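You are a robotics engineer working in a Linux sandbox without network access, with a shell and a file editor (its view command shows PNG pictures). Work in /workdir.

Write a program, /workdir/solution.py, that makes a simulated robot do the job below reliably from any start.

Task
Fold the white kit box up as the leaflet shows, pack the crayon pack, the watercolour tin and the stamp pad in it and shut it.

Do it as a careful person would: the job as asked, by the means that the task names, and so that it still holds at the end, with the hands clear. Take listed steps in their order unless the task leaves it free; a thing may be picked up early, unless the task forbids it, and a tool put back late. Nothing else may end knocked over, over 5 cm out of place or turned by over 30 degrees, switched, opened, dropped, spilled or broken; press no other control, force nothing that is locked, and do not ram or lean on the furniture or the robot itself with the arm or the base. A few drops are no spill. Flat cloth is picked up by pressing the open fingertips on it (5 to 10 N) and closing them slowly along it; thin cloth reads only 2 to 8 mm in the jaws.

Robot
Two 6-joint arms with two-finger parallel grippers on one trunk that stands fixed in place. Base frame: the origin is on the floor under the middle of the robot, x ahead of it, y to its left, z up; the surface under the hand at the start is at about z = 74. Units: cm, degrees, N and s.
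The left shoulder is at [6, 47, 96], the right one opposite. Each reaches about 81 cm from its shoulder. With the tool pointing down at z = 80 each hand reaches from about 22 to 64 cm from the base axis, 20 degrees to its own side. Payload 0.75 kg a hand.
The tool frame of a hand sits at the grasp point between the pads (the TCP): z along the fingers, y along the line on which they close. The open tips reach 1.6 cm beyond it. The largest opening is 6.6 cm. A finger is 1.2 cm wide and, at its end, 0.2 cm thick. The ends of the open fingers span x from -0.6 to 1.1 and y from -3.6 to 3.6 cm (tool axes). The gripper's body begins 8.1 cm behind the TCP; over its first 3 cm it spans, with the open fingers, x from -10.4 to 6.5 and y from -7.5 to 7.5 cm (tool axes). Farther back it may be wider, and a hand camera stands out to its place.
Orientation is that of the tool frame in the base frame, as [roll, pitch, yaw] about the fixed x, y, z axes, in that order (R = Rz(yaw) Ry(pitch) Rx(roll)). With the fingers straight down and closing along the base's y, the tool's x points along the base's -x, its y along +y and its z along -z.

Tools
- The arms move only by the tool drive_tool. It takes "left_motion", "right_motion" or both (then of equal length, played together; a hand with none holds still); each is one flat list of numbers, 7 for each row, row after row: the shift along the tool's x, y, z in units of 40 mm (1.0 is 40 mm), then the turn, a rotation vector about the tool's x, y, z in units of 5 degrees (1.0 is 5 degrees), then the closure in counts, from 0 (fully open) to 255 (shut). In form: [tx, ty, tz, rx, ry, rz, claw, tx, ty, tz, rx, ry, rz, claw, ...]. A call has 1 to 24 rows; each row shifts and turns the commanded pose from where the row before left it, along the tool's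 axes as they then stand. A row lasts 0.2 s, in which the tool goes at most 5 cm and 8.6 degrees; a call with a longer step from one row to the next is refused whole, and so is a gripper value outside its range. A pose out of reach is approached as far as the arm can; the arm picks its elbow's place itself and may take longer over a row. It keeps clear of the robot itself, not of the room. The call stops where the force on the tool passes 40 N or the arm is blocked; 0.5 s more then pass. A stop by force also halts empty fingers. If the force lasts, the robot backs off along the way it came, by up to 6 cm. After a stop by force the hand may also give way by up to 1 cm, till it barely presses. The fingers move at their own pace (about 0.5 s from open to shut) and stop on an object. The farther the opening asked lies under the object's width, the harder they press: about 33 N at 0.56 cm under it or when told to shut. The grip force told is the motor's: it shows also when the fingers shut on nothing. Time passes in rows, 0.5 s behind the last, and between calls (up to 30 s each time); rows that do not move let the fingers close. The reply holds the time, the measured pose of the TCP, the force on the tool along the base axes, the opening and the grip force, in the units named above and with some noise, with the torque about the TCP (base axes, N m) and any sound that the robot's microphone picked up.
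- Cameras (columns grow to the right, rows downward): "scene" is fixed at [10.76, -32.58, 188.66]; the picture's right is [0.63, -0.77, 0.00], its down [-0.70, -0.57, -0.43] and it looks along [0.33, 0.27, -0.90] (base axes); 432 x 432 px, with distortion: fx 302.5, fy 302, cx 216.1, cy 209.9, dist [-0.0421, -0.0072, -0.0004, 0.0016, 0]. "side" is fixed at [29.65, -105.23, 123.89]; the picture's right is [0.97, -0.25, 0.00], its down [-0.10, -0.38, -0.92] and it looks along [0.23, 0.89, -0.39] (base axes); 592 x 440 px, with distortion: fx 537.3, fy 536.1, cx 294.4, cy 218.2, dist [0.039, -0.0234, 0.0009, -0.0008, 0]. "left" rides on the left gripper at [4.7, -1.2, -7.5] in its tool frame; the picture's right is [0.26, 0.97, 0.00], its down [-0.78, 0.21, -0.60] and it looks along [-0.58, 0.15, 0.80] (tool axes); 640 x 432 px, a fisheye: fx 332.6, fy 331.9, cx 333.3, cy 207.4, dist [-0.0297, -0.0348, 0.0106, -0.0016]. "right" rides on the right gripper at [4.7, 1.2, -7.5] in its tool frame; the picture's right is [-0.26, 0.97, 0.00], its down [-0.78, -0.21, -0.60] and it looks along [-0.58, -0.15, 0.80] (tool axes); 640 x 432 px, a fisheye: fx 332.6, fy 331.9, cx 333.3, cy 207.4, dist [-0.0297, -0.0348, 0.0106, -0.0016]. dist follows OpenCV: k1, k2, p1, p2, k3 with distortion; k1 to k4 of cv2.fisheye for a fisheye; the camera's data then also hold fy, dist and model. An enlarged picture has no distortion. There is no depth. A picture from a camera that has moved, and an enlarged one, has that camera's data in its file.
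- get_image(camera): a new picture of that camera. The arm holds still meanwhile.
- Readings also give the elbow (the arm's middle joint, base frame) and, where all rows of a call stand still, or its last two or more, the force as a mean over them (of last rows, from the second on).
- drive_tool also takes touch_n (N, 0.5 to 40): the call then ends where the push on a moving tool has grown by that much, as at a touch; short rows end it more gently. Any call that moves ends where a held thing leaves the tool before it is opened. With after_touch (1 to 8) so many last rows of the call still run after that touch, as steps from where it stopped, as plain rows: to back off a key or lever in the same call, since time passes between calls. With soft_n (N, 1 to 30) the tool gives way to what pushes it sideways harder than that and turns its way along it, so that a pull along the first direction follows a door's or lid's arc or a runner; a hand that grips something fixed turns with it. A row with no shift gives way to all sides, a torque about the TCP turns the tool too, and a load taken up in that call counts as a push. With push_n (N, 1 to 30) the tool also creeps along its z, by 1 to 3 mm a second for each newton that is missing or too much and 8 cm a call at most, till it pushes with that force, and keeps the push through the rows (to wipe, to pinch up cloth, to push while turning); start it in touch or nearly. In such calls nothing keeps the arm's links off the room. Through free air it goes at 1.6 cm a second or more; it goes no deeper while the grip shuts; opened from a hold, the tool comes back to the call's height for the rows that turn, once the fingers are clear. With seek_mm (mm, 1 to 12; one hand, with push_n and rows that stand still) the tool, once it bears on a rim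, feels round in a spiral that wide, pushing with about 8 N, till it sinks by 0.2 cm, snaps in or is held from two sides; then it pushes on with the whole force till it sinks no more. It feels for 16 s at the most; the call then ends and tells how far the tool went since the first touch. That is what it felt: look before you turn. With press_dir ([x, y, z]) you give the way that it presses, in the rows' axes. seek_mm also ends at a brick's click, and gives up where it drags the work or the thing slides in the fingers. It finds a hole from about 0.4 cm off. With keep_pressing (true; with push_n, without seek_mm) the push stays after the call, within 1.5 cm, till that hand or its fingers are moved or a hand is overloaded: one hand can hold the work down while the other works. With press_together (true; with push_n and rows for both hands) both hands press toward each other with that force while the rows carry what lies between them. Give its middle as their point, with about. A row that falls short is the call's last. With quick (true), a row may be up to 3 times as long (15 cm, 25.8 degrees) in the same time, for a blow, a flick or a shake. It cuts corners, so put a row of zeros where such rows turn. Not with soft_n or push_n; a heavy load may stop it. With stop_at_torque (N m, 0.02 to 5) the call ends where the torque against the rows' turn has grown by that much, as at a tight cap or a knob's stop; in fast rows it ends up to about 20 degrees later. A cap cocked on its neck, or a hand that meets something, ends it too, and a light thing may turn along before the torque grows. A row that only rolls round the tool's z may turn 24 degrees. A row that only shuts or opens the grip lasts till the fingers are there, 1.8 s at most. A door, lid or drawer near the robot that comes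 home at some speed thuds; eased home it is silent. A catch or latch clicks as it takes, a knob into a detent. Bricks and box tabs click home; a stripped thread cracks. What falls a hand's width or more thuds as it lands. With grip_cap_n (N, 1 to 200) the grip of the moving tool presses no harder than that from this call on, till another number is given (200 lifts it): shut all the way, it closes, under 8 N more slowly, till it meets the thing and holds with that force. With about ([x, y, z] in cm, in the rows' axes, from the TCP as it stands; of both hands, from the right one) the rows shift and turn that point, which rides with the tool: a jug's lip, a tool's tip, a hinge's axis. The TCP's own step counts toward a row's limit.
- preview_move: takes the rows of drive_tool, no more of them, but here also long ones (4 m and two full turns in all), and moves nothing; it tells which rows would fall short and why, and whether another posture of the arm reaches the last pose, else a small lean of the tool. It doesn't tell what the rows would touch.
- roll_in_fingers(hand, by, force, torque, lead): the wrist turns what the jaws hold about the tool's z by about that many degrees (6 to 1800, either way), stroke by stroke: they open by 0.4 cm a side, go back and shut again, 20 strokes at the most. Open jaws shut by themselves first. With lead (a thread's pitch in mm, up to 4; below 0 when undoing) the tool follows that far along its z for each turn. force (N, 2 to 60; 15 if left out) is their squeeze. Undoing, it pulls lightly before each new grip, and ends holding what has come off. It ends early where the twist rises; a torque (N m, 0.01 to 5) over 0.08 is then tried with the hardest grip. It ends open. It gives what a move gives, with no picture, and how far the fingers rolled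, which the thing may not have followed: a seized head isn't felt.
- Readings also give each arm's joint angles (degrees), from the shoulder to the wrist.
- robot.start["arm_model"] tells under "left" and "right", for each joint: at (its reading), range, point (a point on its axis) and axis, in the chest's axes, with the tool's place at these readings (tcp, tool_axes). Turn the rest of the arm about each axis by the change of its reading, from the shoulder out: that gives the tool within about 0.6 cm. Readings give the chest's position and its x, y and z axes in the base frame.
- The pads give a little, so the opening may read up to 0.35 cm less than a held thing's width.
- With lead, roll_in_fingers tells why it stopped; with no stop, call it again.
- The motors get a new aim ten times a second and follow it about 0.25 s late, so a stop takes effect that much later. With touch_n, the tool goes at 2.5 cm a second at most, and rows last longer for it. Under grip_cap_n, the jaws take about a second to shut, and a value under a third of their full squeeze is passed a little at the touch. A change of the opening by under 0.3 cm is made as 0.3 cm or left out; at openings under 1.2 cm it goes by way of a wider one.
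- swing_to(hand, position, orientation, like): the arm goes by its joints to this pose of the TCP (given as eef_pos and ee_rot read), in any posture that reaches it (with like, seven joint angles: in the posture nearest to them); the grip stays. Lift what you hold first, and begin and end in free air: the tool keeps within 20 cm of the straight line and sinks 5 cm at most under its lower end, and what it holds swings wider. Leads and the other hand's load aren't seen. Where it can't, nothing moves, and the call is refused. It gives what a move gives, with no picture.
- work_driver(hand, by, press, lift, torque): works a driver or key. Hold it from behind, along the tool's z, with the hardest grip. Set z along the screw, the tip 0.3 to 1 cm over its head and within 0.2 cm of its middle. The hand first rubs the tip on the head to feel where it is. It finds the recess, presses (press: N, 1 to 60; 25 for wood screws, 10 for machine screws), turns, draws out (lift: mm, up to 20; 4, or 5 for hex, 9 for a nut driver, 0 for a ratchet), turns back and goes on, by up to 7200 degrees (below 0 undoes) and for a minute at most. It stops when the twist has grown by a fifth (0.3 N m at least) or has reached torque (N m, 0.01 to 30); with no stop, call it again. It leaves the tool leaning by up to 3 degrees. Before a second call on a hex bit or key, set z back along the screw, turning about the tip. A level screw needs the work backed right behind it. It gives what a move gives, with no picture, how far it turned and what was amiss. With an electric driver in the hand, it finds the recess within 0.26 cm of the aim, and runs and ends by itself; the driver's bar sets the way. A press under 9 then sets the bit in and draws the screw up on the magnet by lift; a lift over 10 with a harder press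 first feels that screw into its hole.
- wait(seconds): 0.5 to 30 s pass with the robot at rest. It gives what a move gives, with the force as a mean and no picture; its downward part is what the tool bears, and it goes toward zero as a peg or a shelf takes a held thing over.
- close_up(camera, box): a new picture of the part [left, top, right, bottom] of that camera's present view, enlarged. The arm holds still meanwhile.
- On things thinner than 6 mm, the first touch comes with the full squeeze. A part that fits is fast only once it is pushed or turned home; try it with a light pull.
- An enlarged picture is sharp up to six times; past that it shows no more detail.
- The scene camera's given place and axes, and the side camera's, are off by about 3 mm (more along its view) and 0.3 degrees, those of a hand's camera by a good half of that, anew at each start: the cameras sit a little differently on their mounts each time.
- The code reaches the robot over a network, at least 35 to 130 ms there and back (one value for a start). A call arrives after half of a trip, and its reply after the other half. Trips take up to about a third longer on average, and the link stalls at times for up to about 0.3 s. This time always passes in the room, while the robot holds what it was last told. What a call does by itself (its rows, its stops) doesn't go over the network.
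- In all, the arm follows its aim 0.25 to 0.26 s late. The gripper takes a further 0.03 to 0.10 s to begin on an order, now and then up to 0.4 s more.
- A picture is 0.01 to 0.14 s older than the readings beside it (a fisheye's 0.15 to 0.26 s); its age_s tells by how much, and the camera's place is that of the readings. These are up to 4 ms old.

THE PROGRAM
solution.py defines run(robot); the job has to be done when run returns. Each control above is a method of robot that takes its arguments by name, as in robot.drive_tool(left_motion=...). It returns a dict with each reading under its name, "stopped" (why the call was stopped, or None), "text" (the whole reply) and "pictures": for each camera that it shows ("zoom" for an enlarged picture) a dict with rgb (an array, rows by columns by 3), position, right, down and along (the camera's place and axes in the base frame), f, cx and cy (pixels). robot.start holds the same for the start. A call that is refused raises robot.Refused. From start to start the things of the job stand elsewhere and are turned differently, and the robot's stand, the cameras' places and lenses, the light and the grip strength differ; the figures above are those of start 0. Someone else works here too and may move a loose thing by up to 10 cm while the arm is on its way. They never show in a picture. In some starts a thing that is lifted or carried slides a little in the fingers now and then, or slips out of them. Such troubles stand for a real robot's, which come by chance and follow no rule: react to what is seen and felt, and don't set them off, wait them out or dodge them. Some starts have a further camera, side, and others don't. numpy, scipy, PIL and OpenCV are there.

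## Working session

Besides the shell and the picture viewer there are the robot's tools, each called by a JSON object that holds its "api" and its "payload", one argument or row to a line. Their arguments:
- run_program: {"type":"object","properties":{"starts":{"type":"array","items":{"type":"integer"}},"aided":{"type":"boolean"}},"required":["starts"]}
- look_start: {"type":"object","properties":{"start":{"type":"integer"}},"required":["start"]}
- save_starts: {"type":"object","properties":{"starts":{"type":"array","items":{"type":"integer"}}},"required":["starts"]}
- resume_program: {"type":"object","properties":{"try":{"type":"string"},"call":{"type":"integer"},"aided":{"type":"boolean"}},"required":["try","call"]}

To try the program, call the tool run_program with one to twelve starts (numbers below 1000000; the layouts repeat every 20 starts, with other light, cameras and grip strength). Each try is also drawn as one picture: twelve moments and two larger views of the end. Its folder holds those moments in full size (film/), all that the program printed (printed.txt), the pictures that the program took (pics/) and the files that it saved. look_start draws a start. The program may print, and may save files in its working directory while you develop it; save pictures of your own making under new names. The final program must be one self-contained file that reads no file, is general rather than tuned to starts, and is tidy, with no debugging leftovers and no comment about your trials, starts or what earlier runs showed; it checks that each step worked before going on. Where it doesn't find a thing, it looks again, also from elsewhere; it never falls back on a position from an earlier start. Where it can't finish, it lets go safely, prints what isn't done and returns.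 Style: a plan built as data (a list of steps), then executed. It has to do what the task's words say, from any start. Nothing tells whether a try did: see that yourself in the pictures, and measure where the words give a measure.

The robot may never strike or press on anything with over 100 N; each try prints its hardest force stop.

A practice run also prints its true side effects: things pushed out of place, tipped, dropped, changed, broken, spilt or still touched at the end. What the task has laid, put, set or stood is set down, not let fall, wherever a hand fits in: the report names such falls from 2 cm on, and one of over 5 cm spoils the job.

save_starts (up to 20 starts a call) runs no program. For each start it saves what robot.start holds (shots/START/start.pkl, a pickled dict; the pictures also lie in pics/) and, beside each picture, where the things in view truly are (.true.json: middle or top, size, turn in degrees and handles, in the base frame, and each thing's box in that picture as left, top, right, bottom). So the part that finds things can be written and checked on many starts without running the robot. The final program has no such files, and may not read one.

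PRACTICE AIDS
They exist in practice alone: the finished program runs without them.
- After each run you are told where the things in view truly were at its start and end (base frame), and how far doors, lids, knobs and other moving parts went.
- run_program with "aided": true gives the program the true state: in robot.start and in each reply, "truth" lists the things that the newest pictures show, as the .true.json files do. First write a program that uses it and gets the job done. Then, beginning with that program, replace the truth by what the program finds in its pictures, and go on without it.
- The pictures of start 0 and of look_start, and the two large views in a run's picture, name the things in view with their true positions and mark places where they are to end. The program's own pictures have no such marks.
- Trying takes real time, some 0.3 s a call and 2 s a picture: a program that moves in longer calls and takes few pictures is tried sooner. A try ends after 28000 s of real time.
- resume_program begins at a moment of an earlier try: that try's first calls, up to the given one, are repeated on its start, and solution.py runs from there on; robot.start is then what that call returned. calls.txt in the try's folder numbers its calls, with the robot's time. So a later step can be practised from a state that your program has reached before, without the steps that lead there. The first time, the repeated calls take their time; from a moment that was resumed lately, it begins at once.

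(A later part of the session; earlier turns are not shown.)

```bash
cd /workdir; cat src/a_geometry.py src/b_box.py
```

```text
"""Fold the kit box, pack the three goods in it and shut it.

Lengths are in cm, angles in degrees, forces in N. The file holds, in this order: the geometry
of the robot and of the box, the vision, the arm control, the steps and the plan.
"""
import itertools
import re
from collections import namedtuple
from functools import lru_cache

import cv2
import numpy as np
from scipy.spatial import ConvexHull
from scipy.spatial.transform import Rotation


class Setback(Exception):
    """A step did not go as planned; the hands let go and it is tried afresh."""


# ---------------------------------------------------------------- basic geometry

X, Y, Z = np.eye(3)
TABLE = 74.0
LEFT, RIGHT = HANDS = ("left", "right")


def unit(vector):
    return np.asarray(vector, float) / np.linalg.norm(vector)


def from_rotvec(radians):
    return cv2.Rodrigues(np.asarray(radians, float))[0]


def to_rotvec(matrix):
    return Rotation.from_matrix(matrix).as_rotvec()


def rot(axis, degrees):
    return from_rotvec(unit(axis) * np.radians(degrees))


def wrap(degrees):
    return (degrees + 180) % 360 - 180


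def angle_between(first, second):
    return np.degrees(np.linalg.norm(to_rotvec(first.T @ second)))


def corners(xs, ys, zs):
    return np.array(list(itertools.product(xs, ys, zs)), float)


def along(start, end, spacing):
    """Points from start to end, both included, at most `spacing` apart."""
    return np.linspace(start, end, int(np.linalg.norm(np.subtract(end, start)) / spacing) + 2)


# ---------------------------------------------------------------- the robot

OPEN = 6.6
TIP = np.array([0.3, 0.0, 1.6])
SHOULDER = {LEFT: np.array([6.0, 47.0, 96.0]), RIGHT: np.array([6.0, -47.0, 96.0])}
MIRROR = {LEFT: -1, RIGHT: 1}
UPPER_ARM, ELBOW_BEND, FOREARM, HAND = 30.594, 11.31, 30.0, 20.0
JOINT_MIN = np.array([-175, -104, 2, -175, -105, -175])
JOINT_MAX = np.array([175, 70, 178, 175, 126, 175])
FINGER = np.vstack([corners([-0.2, 0.85], [0, 0.2], [1.6]), corners([-2.6, 1.9], [0, 1.9], [-3.2]),
                    corners([3.1], [0.4, 2.7], [-5.0, -6.5]), corners([-3.7], [0, 2.7], [-6.5, -8.2]),
                    corners([1.5], [0, 2.7], [-8.2])])


class Pose(namedtuple("Pose", "p R opening")):
    """Place and axes of a tool, and the opening of its jaws."""

    @property
    def tip(self):
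        return self.p + self.R @ TIP

    def shifted(self, by):
        return self._replace(p=self.p + by)

    def backed(self, distance):
        return self.shifted(-distance * self.R[:, 2])

    def opened(self, opening):
        return self._replace(opening=opening)

    def toward(self, other, share):
        turn = from_rotvec(to_rotvec(self.R.T @ other.R) * share)
        return Pose(self.p + (other.p - self.p) * share, self.R @ turn,
                    self.opening + (other.opening - self.opening) * share)


def tool_at(point, axes, opening=0.0, spot=TIP):
    """The pose that puts a spot of the tool, by default the fingertips' middle, at a point."""
    return Pose(np.asarray(point, float) - axes @ spot, axes, opening)


def tool_axes(pointing, closing):
    z = unit(pointing)
    y = unit(closing - z * (closing @ z))
    return np.column_stack([np.cross(y, z), y, z])


def aim(heading, dip, roll=0):
    """Axes of a tool pointing `dip` below a heading; at roll 0 its jaws close level."""
    return rot(Z, heading) @ rot(Y, 90 + dip) @ rot(Z, roll)


def forward(hand, q):
    """TCP, tool axes, wrist and elbow at the six joint angles q."""
    sign = MIRROR[hand]
    waist = rot(Z, sign * q[0])
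    elbow = SHOULDER[hand] + waist @ rot(Y, q[1] + ELBOW_BEND)[:, 2] * UPPER_ARM
    forearm = waist @ rot(Y, q[1] + q[2])
    wrist = elbow + forearm[:, 2] * FOREARM
    axes = forearm @ rot(Z, sign * q[3]) @ rot(Y, q[4]) @ rot(Z, sign * q[5])
    return wrist + axes[:, 2] * HAND, axes, wrist, elbow


def postures(hand, pose):
    """The two sets of joint angles that give a pose (none beyond reach), limits not heeded."""
    sign = MIRROR[hand]
    wrist = pose.p - pose.R[:, 2] * HAND - SHOULDER[hand]
    cosine = (wrist @ wrist - UPPER_ARM ** 2 - FOREARM ** 2) / (2 * UPPER_ARM * FOREARM)
    if cosine > 1:
        return []
    bend = np.arccos(cosine)
    lean = (np.arctan2(np.hypot(wrist[0], wrist[1]), wrist[2])
            - np.arctan2(FOREARM * np.sin(bend), UPPER_ARM + FOREARM * np.cos(bend)))
    heading, lean, bend = np.degrees([np.arctan2(wrist[1], wrist[0]), lean, bend])
    m = (rot(Z, heading) @ rot(Y, lean + bend)).T @ pose.R
    roll, pitch, spin = np.degrees([np.arctan2(m[1, 2], m[0, 2]), np.arccos(np.clip(m[2, 2], -1, 1)),
                                    np.arctan2(m[2, 1], -m[2, 0])])
    arm = [sign * heading, lean - ELBOW_BEND, bend + ELBOW_BEND]
    return [np.array(arm + [sign * roll, pitch, sign * spin]),
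            np.array(arm + [wrap(sign * roll + 180), -pitch, wrap(sign * spin + 180)])]


def follow(hand, way, q):
    """Joint angles along a way that is begun near q, or None where it is out of reach."""
    track = []
    for pose in way:
        choices = [q + wrap(choice - q) for choice in postures(hand, pose) if choice[4] * q[4] > 0]
        if not choices:
            return None
        q = choices[0]
        track.append(q)
    return np.array(track)


def jacobian(hand, q):
    """Metres that the TCP goes for each radian of each joint."""
    here = forward(hand, q)[0]
    return np.column_stack([forward(hand, q + step)[0] - here for step in np.eye(6) * 0.01]) / np.radians(1)


Solid = namedtuple("Solid", "planes points")


def solid(vertices):
    hull = ConvexHull(vertices)
    edges = {tuple(sorted(pair)) for face in hull.simplices for pair in itertools.combinations(face, 2)}
    points = np.vstack([along(vertices[a], vertices[b], 1.2) for a, b in edges])
    return Solid(np.unique(hull.equations.round(4), axis=0), np.unique(points.round(1), axis=0))


@lru_cache(maxsize=None)
def hand_solids(hand, opening):
    """Convex parts of a hand in its tool frame: the two fingers, then the body and the cameras."""
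    finger = FINGER + [0, opening / 2, 0]
    camera = 1.2 * MIRROR[hand]
    return [solid(part) for part in (
        finger, finger * [1, -1, 1],
        corners([-3.2, 1.6], [-7.5, 7.5], [-7.2, -10.6]),
        corners([-3.2, 3.2], [-3.0, 3.0], [-10.6, -23.0]),
        corners([-11.2, -6.3], [-2.2, 2.2], [-9.8, -14.0]),
        corners([3.9, 6.4], [camera - 1.1, camera + 1.1], [-7.2, -9.6]))]


WHOLE_HAND, BODY_ONLY = slice(None), slice(2, None)


def hand_points(hand, pose, parts=WHOLE_HAND):
    solids = hand_solids(hand, round(pose.opening * 4) / 4)[parts]
    return np.vstack([part.points for part in solids]) @ pose.R.T + pose.p


def hand_gap(hand, pose, points, parts=WHOLE_HAND):
    """About how far the nearest of some points is from a hand; negative inside it."""
    local = (points - pose.p) @ pose.R
    return min((local @ part.planes[:, :3].T + part.planes[:, 3]).max(1).min()
               for part in hand_solids(hand, round(pose.opening * 4) / 4)[parts])


def forearm_points(hand, pose):
    choices = postures(hand, pose)
    return along(*forward(hand, choices[0])[2:], 3.0) if choices else pose.p[None]


def arms_gap(poses):
    """Room between the two arms."""
    gaps = []
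    for hand, other in (HANDS, HANDS[::-1]):
        gaps.append(hand_gap(hand, poses[hand], hand_points(other, poses[other])))
        gaps.append(hand_gap(hand, poses[hand], forearm_points(other, poses[other])) - 3.0)
    return min(gaps)


# Lower and upper corners of the space that hands and box stay out of: the robot's stand, and
# the back and the left end of the table, where other things are kept.
STAND = ([-40, -70, 81.5], [18, 70, 83.3])
BACK_OF_TABLE = [([64, -18, 70], [95, 22, 85]), ([64, -60, 70], [95, -17, 98])]
LEFT_END = ([26, 21, 70], [66, 45, 76.6])
KEEP_OUT = [STAND, *BACK_OF_TABLE, LEFT_END]


def room_gap(points, zones=KEEP_OUT):
    return min(np.maximum(low - points, points - high).max(1).min() for low, high in zones)


# ---------------------------------------------------------------- the box
# The flat blank has axes u and v: the base lies at the origin, the front wall toward +v, the lid
# toward -v, the "near" side toward -u. Every other panel hangs on its parent by a crease.

CARD = 0.27
Panel = namedtuple("Panel", "parent pivot axis outline")


def mirrored(half):
    return half + [(-u, v) for u, v in half[::-1]]


def blank_panels():
    panels = {
        "base": Panel(None, (0, 0), (1, 0), mirrored([(9.4, -8.15), (9.4, 8.15)])),
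        "front": Panel("base", (0, 8.15), (1, 0), mirrored([(9.4, 8.15), (9.4, 13.46)])),
        "top": Panel("front", (0, 13.46), (1, 0), mirrored([(9.1, 13.46), (9.1, 14.12)])),
        "inner": Panel("top", (0, 14.12), (1, 0), mirrored([(9.1, 14.12), (8.9, 19.1)])),
        "back": Panel("base", (0, -8.15), (-1, 0), mirrored([(9.3, -8.15), (9.3, -13.47)])),
        "lid": Panel("back", (0, -13.47), (-1, 0), mirrored([(8.95, -13.47), (8.95, -28.75)])),
        "flap": Panel("lid", (0, -28.75), (-1, 0), mirrored([(8.6, -28.75), (7.3, -33.4)]))}
    side = [(9.4, -7.85), (14.72, -7.85), (14.72, 7.85), (9.4, 7.85)]
    ear = [(9.65, 7.82), (14.6, 7.82), (14.6, 11.7), (13.5, 13.7), (9.65, 13.7)]
    wing = [(8.95, -14.1), (11.6, -15.6), (13.55, -19.0), (13.55, -26.5), (8.95, -28.1)]
    for name, s in (("near", -1), ("far", 1)):
        panels[name] = Panel("base", (9.4 * s, 0), (0, -s), [(u * s, v) for u, v in side])
        for end, t in (("front", 1), ("back", -1)):
            panels[f"{name} {end} ear"] = Panel(name, (0, 7.82 * t), (t, 0), [(u * s, v * t) for u, v in ear])
        panels[f"{name} wing"] = Panel("lid", (8.95 * s, 0), (0, -s), [(u * s, v) for u, v in wing])
    return panels


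PANELS = blank_panels()
CREASES = list(PANELS)[1:]
EARS = [name for name in PANELS if name.endswith(" ear")]
WINGS = ["near wing", "far wing"]


def side_of(panel):
    return -1 if panel.startswith("near") else 1


def spread_over(outline):
    """Points on the border and over the face of a flat outline."""
    ring = np.array(outline, np.float32)
    points = [p for a, b in zip(ring, np.roll(ring, -1, 0)) for p in along(a, b, 1.0)[:-1]]
    grid = itertools.product(*(np.arange(low + 0.9, high, 1.8) for low, high in zip(ring.min(0), ring.max(0))))
    points += [p for p in grid if cv2.pointPolygonTest(ring, (float(p[0]), float(p[1])), False) > 0]
    return np.array([(u, v, 0.0) for u, v in points])


PANEL_POINTS = {name: spread_over(panel.outline) for name, panel in PANELS.items()}


class Box:
    """A state of the box: middle and axes of its base, and the angle of every crease."""

    def __init__(self, middle, axes, angles=None):
        self.middle, self.axes = np.array(middle, float), axes
        self.angles = {**dict.fromkeys(CREASES, 0.0), **(angles or {})}
        self.frames = {"base": (axes, self.middle)}

    def __call__(self, u, v, z=0.0):
        return self.point("base", u, v, z)

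    @property
    def heading(self):
        return np.degrees(np.arctan2(self.axes[1, 0], self.axes[0, 0]))

    @property
    def place(self):
        return self.middle[0], self.middle[1], self.heading

    def frame(self, name):
        """Axes and origin that take flat coordinates on a panel into the room."""
        if name not in self.frames:
            panel = PANELS[name]
            axes, origin = self.frame(panel.parent)
            turn, pivot = rot([*panel.axis, 0], self.angles[name]), np.array([*panel.pivot, 0.0])
            self.frames[name] = axes @ turn, origin + axes @ (pivot - turn @ pivot)
        return self.frames[name]

    def point(self, name, u, v, z=0.0):
        axes, origin = self.frame(name)
        return origin + axes @ [u, v, z]

    def local(self, point, name="base"):
        axes, origin = self.frame(name)
        return (point - origin) @ axes

    def direction(self, u, v, z=0.0):
        return self.axes @ [u, v, z]

    def points(self, names=PANELS):
        return np.vstack([PANEL_POINTS[name] @ self.frame(name)[0].T + self.frame(name)[1] for name in names])

    def folded(self, angles=None, **more):
        return Box(self.middle, self.axes, {**self.angles, **(angles or {}), **more})

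    def placed(self, x, y, heading, lift=0.0):
        return Box([x, y, TABLE + CARD / 2 + lift], rot(Z, heading), self.angles)

    def turned(self, axis, degrees, about):
        turn = rot(axis, degrees)
        return Box(about + turn @ (self.middle - about), turn @ self.axes, self.angles)

    def toward(self, other, share):
        turn = from_rotvec(to_rotvec(other.axes @ self.axes.T) * share)
        return Box(self.middle + (other.middle - self.middle) * share, turn @ self.axes,
                   {name: angle + (other.angles[name] - angle) * share for name, angle in self.angles.items()})

    def until(self, other, count):
        """The states that lead from this one to another."""
        return [self.toward(other, (i + 1) / count) for i in range(count)]


FLAT = Box([0, 0, TABLE + CARD / 2], np.eye(3))
```

```bash
cd /workdir; cat src/d_arms.py
```

```text
# ---------------------------------------------------------------- the arms

STIFFNESS = np.array([0.75, 4.0, 4.2, 2.0, 3.0, 2.0])  # N m for each degree that a joint trails
PARKED = {LEFT: tool_at([31, 31, 95], aim(-35, 72), 4.0), RIGHT: tool_at([30, -33, 97], aim(30, 72), 4.0)}


def other_hand(hand):
    return LEFT if hand == RIGHT else RIGHT


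def play_limits(q):
    """How far each joint's aim must lead, moving backward and forward, to overcome its friction."""
    shoulder = np.interp(q[1], [-10, 20, 60], [1.65, 2.35, 2.7])
    return np.array([-0.18, -shoulder, -0.85, -0.2, -0.3, -0.2]), np.array([0.22, 0.0, 0.0, 0.2, 0.2, 0.2])


def track_ease(track):
    """How well a track of joint angles keeps off the limits and the singular postures; 1 is ample."""
    if track is None:
        return -9.0
    return min(np.minimum(track - JOINT_MIN, JOINT_MAX - track).min() / 10, (np.abs(track[:, 4]).min() - 4) / 18,
               (track[:, 2].min() - ELBOW_BEND - 8) / 15)


def best_posture(hand, way):
    """The ease of a way and the joint angles at its start from which it is easiest."""
    options = [(min(track_ease(follow(hand, way, q)), 1.3) - 0.25 * (q[4] < 0), q) for q in postures(hand, way[0])]
    return max(options, key=lambda option: option[0], default=(-9.0, None))


def way_ease(hand, way, boxes=(), zones=KEEP_OUT):
    """How comfortable a way is, given the box's state at each of its poses; 1 is ample, 0 too tight."""
    ease = best_posture(hand, way)[0]
    if ease > -1:
        ease = min(ease, *(room_gap(hand_points(hand, pose), zones) / 1.5 for pose in way),
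                   *(hand_points(hand, pose, BODY_ONLY)[:, 2].min() - TABLE for pose in way),
                   *(hand_gap(hand, pose, box.points(), BODY_ONLY) for pose, box in zip(way, boxes)))
    return ease


class Arm:
    """What is asked of one arm, and what has been sent to get it there."""

    def __init__(self, hand):
        self.hand = hand
        self.q = np.zeros(6)       # the joint readings that are wanted
        self.opening = OPEN
        self.error = np.zeros(6)   # true joint angles less their readings, as its camera tells
        self.force = np.zeros(3)   # the force that the tool is to press with
        self.strain = np.zeros(6)  # the wanted angles plus the deflection that gives this force
        self.play = np.zeros(6)
        self.sent = None

    @property
    def pose(self):
        return Pose(*forward(self.hand, self.q + self.error)[:2], self.opening)

    def row(self, q, opening):
        """The row of drive_tool that brings the readings to q in spite of friction and load."""
        strain = q + jacobian(self.hand, q).T @ self.force / STIFFNESS if self.force.any() else q
        self.play = np.clip(self.play + 5 * (strain - self.strain), *play_limits(q))
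        self.q, self.opening, self.strain = q, opening, strain
        place, axes = forward(self.hand, strain + self.play)[:2]
        shift, turn = self.sent.R.T @ (place - self.sent.p), to_rotvec(self.sent.R.T @ axes)
        share = min(1.0, 4.9 / (np.linalg.norm(shift) + 1e-9), np.radians(8.5) / (np.linalg.norm(turn) + 1e-9))
        self.sent = self.sent.toward(Pose(place, axes, opening), share)
        return [*(shift * share / 4), *(np.degrees(turn) * share / 5), 255 * (1 - np.clip(opening / OPEN, 0, 1))]


class Arms:
    """Moves the hands through true poses and keeps the robot's latest readings."""

    def __init__(self, robot):
        self.robot, self.readings = robot, robot.start
        self.arm = {hand: Arm(hand) for hand in HANDS}
        self.clicks = 0
        for hand in HANDS:
            self.arm[hand].opening = self.width(hand)
            self.accept_readings(hand)

    def call(self, tool, **arguments):
        try:
            self.readings = getattr(self.robot, tool)(**arguments)
        except self.robot.Refused as refusal:
            raise Setback(f"{tool} was refused: {refusal}") from refusal
        self.clicks += str(self.readings.get("heard")).count("click")
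        return self.readings

    def pose(self, hand):
        return self.arm[hand].pose

    def width(self, hand):
        return self.readings[f"{hand}_width"]

    def read_pose(self, hand):
        axes = Rotation.from_euler("xyz", self.readings[f"{hand}_ee_rot"], degrees=True).as_matrix()
        return Pose(np.array(self.readings[f"{hand}_eef_pos"]), axes, self.width(hand))

    def read_joints(self, hand):
        q = np.delete(self.readings[f"{hand}_joint angles"], 2)
        exact = follow(hand, [self.read_pose(hand)], q) if abs(q[4]) > 8 else None
        return q if exact is None else exact[0]

    def reached(self, hand):
        """The true pose that the readings stand for."""
        return Pose(*forward(hand, self.read_joints(hand) + self.arm[hand].error)[:2], self.width(hand))

    def accept_readings(self, hand):
        """Go on from where the arm is, as the robot does after a stop."""
        arm = self.arm[hand]
        arm.q = arm.strain = self.read_joints(hand)
        arm.sent, arm.play, arm.force = self.read_pose(hand), np.zeros(6), np.zeros(3)

    def play(self, tracks, **options):
        """Send tracks of (joint readings, opening) to one arm or, in step, to both."""
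        while any(tracks.values()):
            rows = {f"{hand}_motion": [float(x) for q, opening in track[:24] for x in self.arm[hand].row(q, opening)]
                    for hand, track in tracks.items()}
            reply = self.call("drive_tool", **rows, **options)
            stopped, done = reply["stopped"] or "", 24
            if "held thing left" in stopped:
                # A springy panel gives this report too, so the steps judge by the jaws' width.
                row = re.search(r"row (\d+)", stopped)
                count = len(next(iter(tracks.values())))
                done = min(int(row.group(1)) - 1 if row else 23, count - 1)
                for hand, arm in self.arm.items():
                    arm.sent = self.read_pose(hand)
                    tracks.setdefault(hand, [(arm.q, arm.opening)] * count)
            elif stopped:
                for hand in HANDS:
                    self.accept_readings(hand)
                raise Setback(stopped.split("(the readings")[0])
            elif any(float(cm) > 1.5 for cm in re.findall(r"short by ([\d.]+) cm", reply["text"])):
                for hand in tracks:
                    self.accept_readings(hand)
                raise Setback("a pose is out of reach")
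            tracks = {hand: track[done:] for hand, track in tracks.items()}

    def move(self, ways, pace=2.8, **options):
        """Take one hand, or both in step, through lists of poses, `pace` cm in each row."""
        tracks = {hand: [] for hand in ways}
        last = {hand: self.pose(hand) for hand in ways}
        joints = {hand: self.arm[hand].q + self.arm[hand].error for hand in ways}
        for goals in zip(*ways.values()):
            goals = dict(zip(ways, goals))
            length = max(max(np.linalg.norm(goal.p - last[hand].p) / pace,
                             angle_between(last[hand].R, goal.R) / min(6.0, 3 * pace)) for hand, goal in goals.items())
            count = max(1, int(np.ceil(length - 1e-3)))
            for count in (count, 2 * count, 4 * count):
                legs = {hand: [last[hand].toward(goal, (i + 1) / count) for i in range(count)]
                        for hand, goal in goals.items()}
                angles = {hand: follow(hand, leg, joints[hand]) for hand, leg in legs.items()}
                for hand, q in angles.items():
                    if q is None or (q < JOINT_MIN).any() or (q > JOINT_MAX).any():
                        raise Setback(f"a way is beyond the {hand} arm's joints")
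                if max(np.abs(np.diff([joints[hand], *q], axis=0)).max() for hand, q in angles.items()) < 18:
                    break
            for hand, leg in legs.items():
                tracks[hand] += [(q - self.arm[hand].error, pose.opening) for q, pose in zip(angles[hand], leg)]
                last[hand], joints[hand] = leg[-1], angles[hand][-1]
        self.play(tracks, **options)

    def go(self, hand, *way, **options):
        self.move({hand: way}, **options)

    def settle(self, goals):
        """Bring free hands to their poses, and make good what the readings show to be missing."""
        self.move({hand: [goal] for hand, goal in goals.items()}, pace=2.0)
        missing = {hand: goal.tip - self.reached(hand).tip for hand, goal in goals.items()}
        if max(np.linalg.norm(miss) for miss in missing.values()) > 0.25:
            self.move({hand: [goals[hand].shifted(np.clip(miss, -1, 1))] for hand, miss in missing.items()})

    def jaws(self, hands, opening, **options):
        self.play({hand: [(self.arm[hand].q, opening)] * 2 for hand in hands}, **options)

    def wait(self, seconds):
        self.call("wait", seconds=seconds)

    def bear(self, forces):
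        """Press down with these forces from the height at which the tools now stand."""
        ways = {}
        for hand, force in forces.items():
            self.arm[hand].force = -Z * force
            ways[hand] = [self.pose(hand).shifted(Z * (self.reached(hand).tip - self.pose(hand).tip)[2])]
        self.move(ways)

    def press(self, goals, force):
        """Land with the fingertips at the goals and keep pressing down there."""
        self.move({hand: [goal.shifted(Z * 1.5)] for hand, goal in goals.items()})
        self.move({hand: [goal] for hand, goal in goals.items()}, pace=0.8)
        for _ in range(4):
            before = [self.reached(hand).tip[2] for hand in goals]
            self.bear(dict.fromkeys(goals, force))
            if max(height - self.reached(hand).tip[2] for hand, height in zip(goals, before)) < 0.15:
                break

    def lift(self, hands, height):
        """Stop pressing and rise straight up."""
        for hand in hands:
            self.arm[hand].force = np.zeros(3)
        self.move({hand: [self.reached(hand).opened(self.arm[hand].opening).shifted(Z * up) for up in (0.2, height)]
                   for hand in hands}, pace=2.0)

    def swing(self, hand, q):
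        """Go to the joint readings q by swing_to, which also fixes the commanded pose outright."""
        arm = self.arm[hand]
        place, axes = forward(hand, q)[:2]
        reply = self.call("swing_to", hand=hand, position=place.tolist(), like=np.insert(q, 2, 0).tolist(),
                          orientation=Rotation.from_matrix(axes).as_euler("xyz", degrees=True).tolist())
        self.accept_readings(hand)
        if reply["stopped"]:
            raise Setback(reply["stopped"])
        arm.sent, arm.play = Pose(place, axes, arm.opening), np.clip(q - arm.q, *play_limits(q))

    def free_gap(self, hand, pose, cloud):
        """Room round a travelling hand: to the table, the keep-out zones, the box and the other arm."""
        points = hand_points(hand, pose)
        return min(room_gap(points), points[:, 2].min() - TABLE, hand_gap(hand, pose, cloud),
                   arms_gap({hand: pose, other_hand(hand): self.pose(other_hand(hand))}) - 1.5)

    def travel(self, hand, goal, box, q=None):
        """Go through free air to a pose, by the joints, over the box if need be."""
        arm, cloud = self.arm[hand], box.points()
        start = arm.q + arm.error
        q = best_posture(hand, [goal])[1] if q is None else q
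        if q is None:
            raise Setback("a pose is out of reach")
        if start[4] * q[4] < 0:
            high = PARKED[hand].shifted(Z * 8)
            before, after = postures(hand, high)[::1 if start[4] > 0 else -1]
            before, after = (np.clip(joints, JOINT_MIN + 40, JOINT_MAX - 40) for joints in (before, after))
            self.travel(hand, Pose(*forward(hand, before)[:2], goal.opening), box, before)
            self.swing(hand, after)
            start = arm.q + arm.error
        here = arm.pose
        needed = min(2.5, *(self.free_gap(hand, pose.opened(goal.opening), cloud) - 0.3 for pose in (here, goal)))
        best = (-99, None)
        for rise, back in ((0, 0), (5, 0), (5, 4), (10, 0), (10, 4), (16, 0), (16, 4), (24, 0)):
            top = max(here.p[2], goal.p[2]) + rise
            vias = [follow(hand, [pose.backed(back).shifted(Z * min(top - pose.p[2], rise + 8))], joints)
                    for pose, joints in ((here, start), (goal, q))] if rise else []
            stops = [start, *(via[0] for via in vias if track_ease(via) > 0), q]
            track = np.vstack([np.linspace(a, b, 2 + int(max(
                np.abs(b - a).sum() / 11, np.abs(b - a).max() / 5.5,
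                np.linalg.norm(forward(hand, a)[0] - forward(hand, b)[0]) / 2.6)))[1:] for a, b in zip(stops, stops[1:])])
            gap = min(self.free_gap(hand, Pose(*forward(hand, joints)[:2], goal.opening), cloud) for joints in track[::2])
            best = max(best, (gap, track), key=lambda option: option[0])
            if gap >= needed:
                break
        if best[0] < min(needed, 0.0) - 0.5:
            raise Setback(f"no free way for the {hand} hand")
        self.play({hand: [(joints - arm.error, goal.opening) for joints in best[1]]})

    def park(self, hand, box):
        if np.linalg.norm(self.pose(hand).p - PARKED[hand].p) > 3 or angle_between(self.pose(hand).R, PARKED[hand].R) > 20:
            self.travel(hand, PARKED[hand], box)
            self.swing(hand, self.arm[hand].q)
```

```bash
cd /workdir; cat src/e_steps.py; cat src/f_plan.py
```

```text
# ---------------------------------------------------------------- handling the box

# A pinch on a panel: where the fingertips lie on it and which way the tool points along it, both
# in the flat blank's axes, and whether the tool's y is the panel's inward (1) or outward normal.
# A panel that lies too low for the hand is met at a slant: its `lead` is what the jaws fold it by.
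Grip = namedtuple("Grip", "hand panel spot heading face lead", defaults=[0])
UNDERSIDE = np.array([0.85, 0.0, 1.6])


def pinch(box, grip, opening=0.0):
    axes = box.frame(grip.panel)[0]
    return tool_at(box.point(grip.panel, *grip.spot),
                   tool_axes(axes @ rot(Z, grip.heading)[:, 0], axes[:, 2] * grip.face), opening)


def held(box, grips):
    return box.folded({grip.panel: box.angles[grip.panel] + grip.lead for grip in grips})


def way_in(box, grip, opening=4.0, depth=6.0):
    """The pose before a pinch, and the pose in which the open jaws straddle the panel."""
    pose = tool_at(pinch(box, grip).tip, pinch(held(box, [grip]), grip).R, opening)
    lowest = pose.tip[2] - abs(pose.R[2, 1]) * (opening / 2 + 0.2) - abs(pose.R[2, 0]) * 0.5
    pose = pose.shifted(Z * max(0.0, TABLE + 0.7 - lowest))
    return [pose.shifted(-depth * pinch(box, grip).R[:, 2]), pose]


def grip_ease(grip, box, states):
    return way_ease(grip.hand, way_in(box, grip) + [pinch(state, grip) for state in states], [box, box, *states])


def distance_to(box, place):
    """How far the box's corners are from where they would be at a place."""
    return np.hypot(*(box.middle[:2] - place[:2])) + abs(wrap(box.heading - place[2])) / 4


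class Job:
    """The arms, the eyes and the latest state of the box, with the moves that all steps share."""

    def __init__(self, robot):
        self.arms = Arms(robot)
        self.eyes = Eyes(self.arms)
        self.box = None

    def see(self, expected=None, hands=()):
        self.box = self.eyes.find_box(expected or self.box, hands)
        return self.box

    def approach(self, ways):
        """Bring hands to the starts of their ways, which are functions of the box, and look there."""
        for _ in range(3):
            before = {hand: way(self.box) for hand, way in ways.items()}
            for hand, way in before.items():
                self.arms.travel(hand, way[0], self.box, best_posture(hand, way)[1])
            self.see(hands=list(ways))
            starts = {hand: way(self.box)[0] for hand, way in ways.items()}
            if all(np.linalg.norm(starts[hand].p - before[hand][0].p) < 2.5 for hand in ways):
                return self.arms.move({hand: [start] for hand, start in starts.items()})
        raise Setback("the box keeps moving")

    def take(self, grips, states=lambda box: [], opening=4.5, depth=6.0):
        """Pinch panels, in postures that suit the states through which they are to be carried."""
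        def way(grip):
            return lambda box: way_in(box, grip, opening, depth) + [pinch(state, grip) for state in states(held(box, grips))]

        self.approach({grip.hand: way(grip) for grip in grips})
        self.arms.settle({grip.hand: way_in(self.box, grip, opening)[1] for grip in grips})
        self.box = held(self.box, grips)
        self.arms.move({grip.hand: [pinch(self.box, grip, opening / 2 if grip.lead else 0.0)] for grip in grips})
        self.arms.jaws([grip.hand for grip in grips], 0.0)
        self.check_hold(grips)
        return self.see()

    def check_hold(self, grips):
        for grip in grips:
            if not 0.08 < self.arms.width(grip.hand) < 1.0:
                raise Setback(f"the {grip.hand} hand does not hold the {grip.panel}")

    def carry(self, grips, states, pace=2.5):
        """Lead the pinched panels through states of the box."""
        ways = {}
        for grip in grips:
            tool, axes = self.arms.reached(grip.hand), self.box.frame(grip.panel)[0]
            spot = self.box.local(tool.p, grip.panel)
            ways[grip.hand] = [Pose(state.point(grip.panel, *spot), state.frame(grip.panel)[0] @ axes.T @ tool.R, 0.0)
                               for state in states]
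        self.arms.move(ways, pace)
        self.box = states[-1]
        self.check_hold(grips)

    def release(self, hands, opening=3.2, depth=6.0):
        self.arms.jaws(hands, opening)
        self.arms.move({hand: [self.arms.pose(hand).backed(depth)] for hand in hands})

    def hold_down(self, hand, spot, axes, force):
        """Keep a spot of the blank on the table with the shut fingertips; `axes` turn with the box."""
        def finger(box):
            return tool_at(box.placed(*box.place)(*spot, CARD), rot(Z, box.heading) @ axes)

        self.approach({hand: lambda box: [finger(box).shifted(Z * 8), finger(box)]})
        self.arms.press({hand: finger(self.box)}, force)

    def park(self, hands=HANDS):
        for hand in hands:
            self.arms.park(hand, self.box)


# ---------------------------------------------------------------- the steps

def drag(job, place):
    """Slide the flat blank under two fingertips, stroke by stroke; the right one goes on pressing."""
    arms, goal = job.arms, job.box.placed(*place)
    spots = {LEFT: [(2, 14), (2, 10), (-3, 10)], RIGHT: [(0, -28), (-4, -26), (-4, -21)]}
    forces, contacts = {LEFT: 15, RIGHT: 7}, {}

    def finger(box, spot, axes):
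        return tool_at(box(*spot, CARD), axes)

    def land(hand):
        options = [(spot, aim(40 * MIRROR[hand], dip)) for spot in spots[hand] for dip in (78, 68, 58)]
        states = [job.box, *job.box.until(goal, 2)]
        contacts[hand] = max(options, key=lambda option: min(1.0, way_ease(hand, [finger(box, *option) for box in states])))
        job.approach({hand: lambda box: [finger(box, *contacts[hand]).shifted(Z * up) for up in (7, 0)]})
        arms.press({hand: finger(job.box, *contacts[hand])}, forces[hand])

    for hand in HANDS:
        land(hand)
    for _ in range(14):
        touched = {hand: job.box.local(arms.reached(hand).tip) for hand in HANDS}
        shifts = {hand: (goal(*spot) - job.box(*spot)) * [1, 1, 0] for hand, spot in touched.items()}
        longest = max(np.linalg.norm(shift) for shift in shifts.values())
        if longest < 0.5:
            return arms.lift([LEFT], 7)
        slipped = [hand for hand in HANDS if np.linalg.norm(touched[hand][:2] - contacts[hand][0]) > 4]
        if slipped:
            arms.lift(slipped[:1], 5)
            land(slipped[0])
            continue
        share = min(1.0, 7 / longest)
        arms.move({hand: [arms.pose(hand).shifted(shift * share)] for hand, shift in shifts.items()}, pace=1.2)
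        job.see(job.box.toward(goal, share))
    raise Setback("the blank does not follow the fingers")


def make_handle(job, overhang_at, bend_at):
    """Pinch the inner wall where it overhangs the table, and crease it so that it stands up."""
    arms, handle = job.arms, Grip(LEFT, "inner", (-7.7, 15.8), -90, -1)
    drag(job, overhang_at)
    box = job.see()
    axes, lower_tip = aim(-100, 55, -120), TIP + Y * OPEN / 2
    outside = tool_at(box(-7.2, 19.1, -CARD / 2) + Y * 1.5, axes, OPEN, lower_tip)
    arms.travel(LEFT, outside.shifted([1, 1, 6]), box)
    arms.settle({LEFT: outside.shifted(Z * 1.5)})
    arms.go(LEFT, *(outside.shifted(by) for by in ([0, 0, -1.5], [0, -3, -1.5], [0, -4.2, 1])), pace=0.7)
    start = arms.pose(LEFT).p + axes @ lower_tip
    arms.go(LEFT, *(tool_at(start + Z * 4 * f ** 0.7 - box.direction(0, f), rot(box.direction(1, 0), -20 * f) @ axes,
                            OPEN * (1 - f), TIP + Y * OPEN * (1 - f) / 2) for f in np.linspace(0, 1, 7)[1:]))
    arms.jaws([LEFT], 0.0)
    job.check_hold([handle])
    arms.lift([RIGHT], 7)
    job.park([RIGHT])
    box = job.see(box.turned(box.direction(1, 0), 6, box(0, -13)).folded(front=7, top=10, inner=11))
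    flat = FLAT.placed(*bend_at, 0.3)
    job.carry([handle], box.until(flat.folded(top=10, inner=60), 2) + [flat.folded(top=14, inner=98)], pace=2.0)
    arms.wait(3)
    job.carry([handle], [FLAT.placed(*bend_at).folded(top=5, inner=60)], pace=2.0)
    job.release([LEFT])


def tilted(box, side, degrees, pivot=14.0):
    """The box with one side raised, turned about a line on its other side."""
    return box.turned(box.direction(0, 1), -side * degrees, box(-pivot * side, 0))


def raise_side(job, wall, heading, tilt, tilt_at, fold_at, leave_at):
    """The left hand tilts the blank by its handle; the right hand takes a side wall and overbends it."""
    side = side_of(wall)
    handle, grip = Grip(LEFT, "inner", (6 * side, 16.0), -90, -1), Grip(RIGHT, wall, (11 * side, -1), heading, -1)

    def raising(box):
        return [tilted(box.toward(box.placed(*tilt_at), f), side, tilt * f) for f in (0.25, 0.5, 0.75, 1)]

    def lowering(box):
        start, end = box.placed(*tilt_at), box.placed(*fold_at, 0.3)
        return [tilted(start.toward(end, f), side, tilt * (1 - f), 11.4 + 2 * side).folded({wall: 90 * f ** 0.8})
                for f in np.linspace(0, 1, 9)[1:]]

    job.carry([handle], raising(job.take([handle], raising, opening=3.2)))
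    job.see()
    job.take([grip], lowering, opening=OPEN, depth=6.5)
    job.release([LEFT])
    job.park([LEFT])
    job.carry([grip], lowering(job.see()))
    box = job.see()
    upright = box.placed(*fold_at, 0.3).folded({wall: 90})
    over = upright.folded({wall: 136})
    job.carry([grip], box.until(over, 4))
    job.arms.wait(4)
    job.carry([grip], over.until(upright, 3) + upright.until(box.placed(*leave_at, 0.1).folded({wall: 84}), 2))
    job.release([RIGHT])
    job.park([RIGHT])


def fold_ears(job, grips, fold_at, leave_at):
    """Overbend two ears that lie crosswise, one in each hand."""
    def bent(box, place, share):
        return box.placed(*place).folded({grip.panel: share * (124 if "front" in grip.panel else 142) for grip in grips})

    def folding(box):
        return box.until(bent(box, fold_at, 1.0), 12)

    box = job.take(grips, folding, opening=5.0)
    job.carry(grips, folding(box))
    job.arms.wait(3)
    eased = bent(box, fold_at, 0.59)
    job.carry(grips, job.box.until(eased, 6) + eased.until(bent(box, leave_at, 0.59), 6))
    job.release(HANDS, 2.7)
    job.park()


def tipped(box, degrees):
    """The tray turned up about the back crease, while the back wall and the lid stay flat."""
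    inner = min(box.angles["inner"], 97 - box.angles["top"] - degrees)
    return box.folded(back=degrees, lid=0, inner=inner).turned(box.direction(1, 0), degrees, box(0, -8.15))


def sliding(box, place):
    return box.until(box.placed(*place, 0.2), 3) + [box.placed(*place)]


def crease_back(job, tip_at, leave_at):
    """Tip the tray while the back wall is held down, so that the lid comes to stand off the table."""
    handle = Grip(LEFT, "inner", (-5, 16.2), -68, -1)

    def tipping(box):
        return [tipped(box, degrees) for degrees in np.linspace(0, 84, 9)[1:]]

    box = job.take([handle], lambda box: sliding(box, tip_at) + tipping(box.placed(*tip_at)), opening=3.2)
    job.carry([handle], sliding(box, tip_at))
    job.hold_down(RIGHT, (0, -13), aim(60, 55), 10)
    box = job.see()
    box = box.placed(*box.place)
    job.carry([handle], tipping(box))
    job.arms.wait(3)
    job.see()
    job.carry([handle], tipping(box)[-2:3:-1])
    job.arms.lift([RIGHT], 8)
    job.park([RIGHT])
    job.carry([handle], tipping(box)[3::-1] + sliding(box.folded(back=13, inner=72), leave_at))
    job.release([LEFT])


def raise_front(job, fold_at):
    """Crease the front wall by the handle, while the right hand holds the base down."""
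    handle = Grip(LEFT, "inner", (4, 16.1), -90, -1)

    def raising(box):
        half, up = box.folded(front=45, inner=48), box.folded(front=88, inner=14)
        return box.until(half, 4) + half.until(up, 4)

    box = job.take([handle], lambda box: sliding(box, fold_at) + raising(box.placed(*fold_at)), opening=3.2)
    job.carry([handle], sliding(box, fold_at))
    job.hold_down(RIGHT, (0, -1), aim(60, 66, 180), 16)
    job.carry([handle], raising(job.see()), pace=2.0)
    job.arms.wait(2)
    job.carry([handle], job.box.until(job.box.folded(front=30, inner=78), 4), pace=2.0)
    job.arms.wait(2)
    job.carry([handle], [job.box.folded(front=46, inner=46)], pace=2.0)
    job.release([LEFT], depth=5.0)


def roll_over(job):
    """Roll the inner wall over the front ears and squeeze it home until its tabs click."""
    arms = job.arms

    def pusher(box, front, top, inner):
        spot = box.folded(front=front, top=top, inner=inner).point("inner", 5.5, 17.3, -CARD / 2)
        return tool_at(spot, aim(box.heading - 97, 29), 0.0, UNDERSIDE)

    def rolling(box):
        now = pusher(box, *(box.angles[name] for name in ("front", "top", "inner")))
        return [now.shifted(box.direction(0, 2)), now, *(pusher(box, *angles) for angles in (
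            (62, 4, 54), (76, 6, 66), (84, 7, 77), (86, 8, 88)))]

    def straddle(box, opening, v, z):
        axes = rot(box.direction(0, 1), -7) @ tool_axes(-Z, box.direction(0, -1))
        return tool_at(box(-5.2, v + opening / 2, z), axes, opening)

    job.approach({LEFT: rolling})
    for pose in rolling(job.box)[2:]:
        arms.go(LEFT, pose, pace=1.0)
        job.see()
    for _ in range(2):
        arms.bear({LEFT: 12})
        arms.wait(3)
        job.see()
    arms.lift([RIGHT], 7)
    box = job.see()
    arms.travel(RIGHT, straddle(box, 6, 4.2, 9), box)
    box = job.see(hands=[RIGHT])
    arms.settle({RIGHT: straddle(box, 6, 4.2, 6.4)})
    for stage in ((5.5, 4.6, 4.4), (5.0, 5.0, 3.4), (4.2, 5.6, 2.7), (2.6, 6.6, 2.1)):
        arms.go(RIGHT, straddle(box, *stage), pace=0.6)
        arms.bear({LEFT: 14})
        arms.wait(1)
        job.see()
    clicks = arms.clicks
    for force in (18, 22, 25, 25, 28, 28, 28, 28):
        arms.jaws([RIGHT], 0.0)
        arms.bear({LEFT: force})
        arms.wait(1)
        job.see()
        if arms.clicks >= clicks + 2:
            break
        arms.jaws([RIGHT], 1.4)
        arms.wait(3)
        job.see()
    arms.bear({LEFT: 6})
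    arms.jaws([RIGHT], 3.5)
    arms.lift([RIGHT], 8)
    arms.lift([LEFT], 6)
    job.box = job.box.folded(front=90, top=81, inner=98, near=89, far=89)
    job.park()


def lift_lid(job, grip, lift_at, leave_at):
    """Swing the back wall and the lid up by the flap; they sink back to where their edges can be taken."""
    def swinging(box):
        start, up = box.placed(*lift_at).folded(back=25, lid=0, flap=8), box.placed(*lift_at).folded(back=82, lid=0, flap=0)
        return box.until(start, 3) + start.until(up, 5)

    job.carry([grip], swinging(job.take([grip], swinging, opening=4.5, depth=5.0)))
    job.arms.wait(2)
    box = job.see()
    job.carry([grip], box.until(box.placed(*leave_at).folded(back=36, lid=0, flap=0), 6), pace=1.5)
    job.release([RIGHT], 2.5, 5.0)


def bending(box, panel, over, fold_at):
    flat = box.placed(*fold_at).folded({panel: 75}, back=3, lid=0)
    return box.until(flat, 5) + flat.until(flat.folded({panel: over}), 4)


def fold_lid_edge(job, grip, over, fold_at, leave_at):
    """Overbend a wing or the flap against the table, and leave the lid raised again."""
    def folding(box):
        return bending(box, grip.panel, over, fold_at)

    job.carry([grip], folding(job.take([grip], folding, opening=4.5, depth=5.0)))
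    job.arms.wait(3)
    box = job.see()
    eased = box.folded({grip.panel: 0.6 * over})
    job.carry([grip], box.until(eased, 4) + eased.until(eased.placed(*leave_at).folded(back=36, lid=0), 5), pace=2.0)
    job.release([RIGHT], 2.5, 5.0)


def flatten_wings(job):
    """Press both wings down flat on the lid, so that they come to stand square."""
    arms = job.arms
    job.hold_down(LEFT, (0, -11.3), aim(-90, 62), 12)
    job.box = job.box.folded(back=0, lid=0)
    for wing in WINGS:
        def stroke(box, side=side_of(wing)):
            axes = aim(box.heading + 90 + 25 * side, 58)
            return [tool_at(box(u * side, -23, z), axes) for u, z in (
                (13, 7), (12.5, 3.0), (9.2, 3.0), (7.8, 2.7), (6.7, 1.9), (6.0, 0.9))]

        job.approach({RIGHT: stroke})
        way = stroke(job.box)
        arms.go(RIGHT, *way[1:], pace=1.0)
        arms.bear({RIGHT: 5})
        arms.wait(5)
        job.see()
        arms.lift([RIGHT], 0.8)
        arms.go(RIGHT, *way[-2:0:-1], pace=0.3)
        job.see()
        arms.go(RIGHT, way[0])
    arms.lift([LEFT], 8)
    job.park()


# ---------------------------------------------------------------- the plan

Step = namedtuple("Step", "name action settings done")


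def at_least(**limits):
    return lambda job: all(job.box.angles[name.replace("_", " ")] >= limit for name, limit in limits.items())


def ear_grip(hand, ear, heading, face):
    return Grip(hand, ear, (12.3 * side_of(ear), 11.6 if "front" in ear else -11.6), heading, face)


PLAN = [
    Step("crease the inner wall as a handle", make_handle,
         dict(overhang_at=(36, -4, 25), bend_at=(39, -2, 10)), at_least(inner=35)),
    Step("raise the near side wall", raise_side,
         dict(wall="near", heading=5, tilt=38, tilt_at=(41, -6, 10), fold_at=(39, -17, 0), leave_at=(40.5, -13, 10)),
         at_least(near=70)),
    Step("raise the far side wall", raise_side,
         dict(wall="far", heading=163, tilt=68, tilt_at=(40.5, -13, 10), fold_at=(34.5, -20, 30), leave_at=(36, -4, 20)),
         at_least(far=70)),
    Step("fold in the first two ears", fold_ears,
         dict(grips=[ear_grip(LEFT, "far front ear", 190, -1), ear_grip(RIGHT, "near back ear", 0, 1)],
              fold_at=(35, 1, 26), leave_at=(35.5, 1.5, -16)),
         at_least(far_front_ear=58, near_back_ear=68)),
    Step("fold in the other two ears", fold_ears,
         dict(grips=[ear_grip(LEFT, "near front ear", 5, -1), ear_grip(RIGHT, "far back ear", 175, 1)],
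              fold_at=(36.5, -7.4, -21), leave_at=(39, -5, -24)),
         at_least(near_front_ear=58, far_back_ear=68)),
    Step("crease the back wall", crease_back,
         dict(tip_at=(40.5, -2, -35), leave_at=(37.5, -3, -24)),
         at_least(back=7)),
    Step("raise the front wall", raise_front, dict(fold_at=(38, -2, 12)), at_least(front=25)),
    Step("roll the inner wall over", roll_over, {}, at_least(front=85, top=70, inner=80)),
]
TRIES = 1


def let_go(job):
    job.arms.lift(HANDS, 5)


def carry_out(job, step):
    for _ in range(TRIES):
        if step.done(job):
            return True
        try:
            step.action(job, **step.settings)
        except Setback as setback:
            print(f"{step.name}: {setback}")
            let_go(job)
        job.see()
    return step.done(job)


def start(job):
    for hand in HANDS:
        job.arms.swing(hand, best_posture(hand, [PARKED[hand]])[1])
    job.see()


def run(robot):
    job = Job(robot)
    start(job)
    for number, step in enumerate(PLAN):
        if not carry_out(job, step):
            print("Not done:", "; ".join(rest.name for rest in PLAN[number:]))
            return
    print("The box is folded, packed and shut.")
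```

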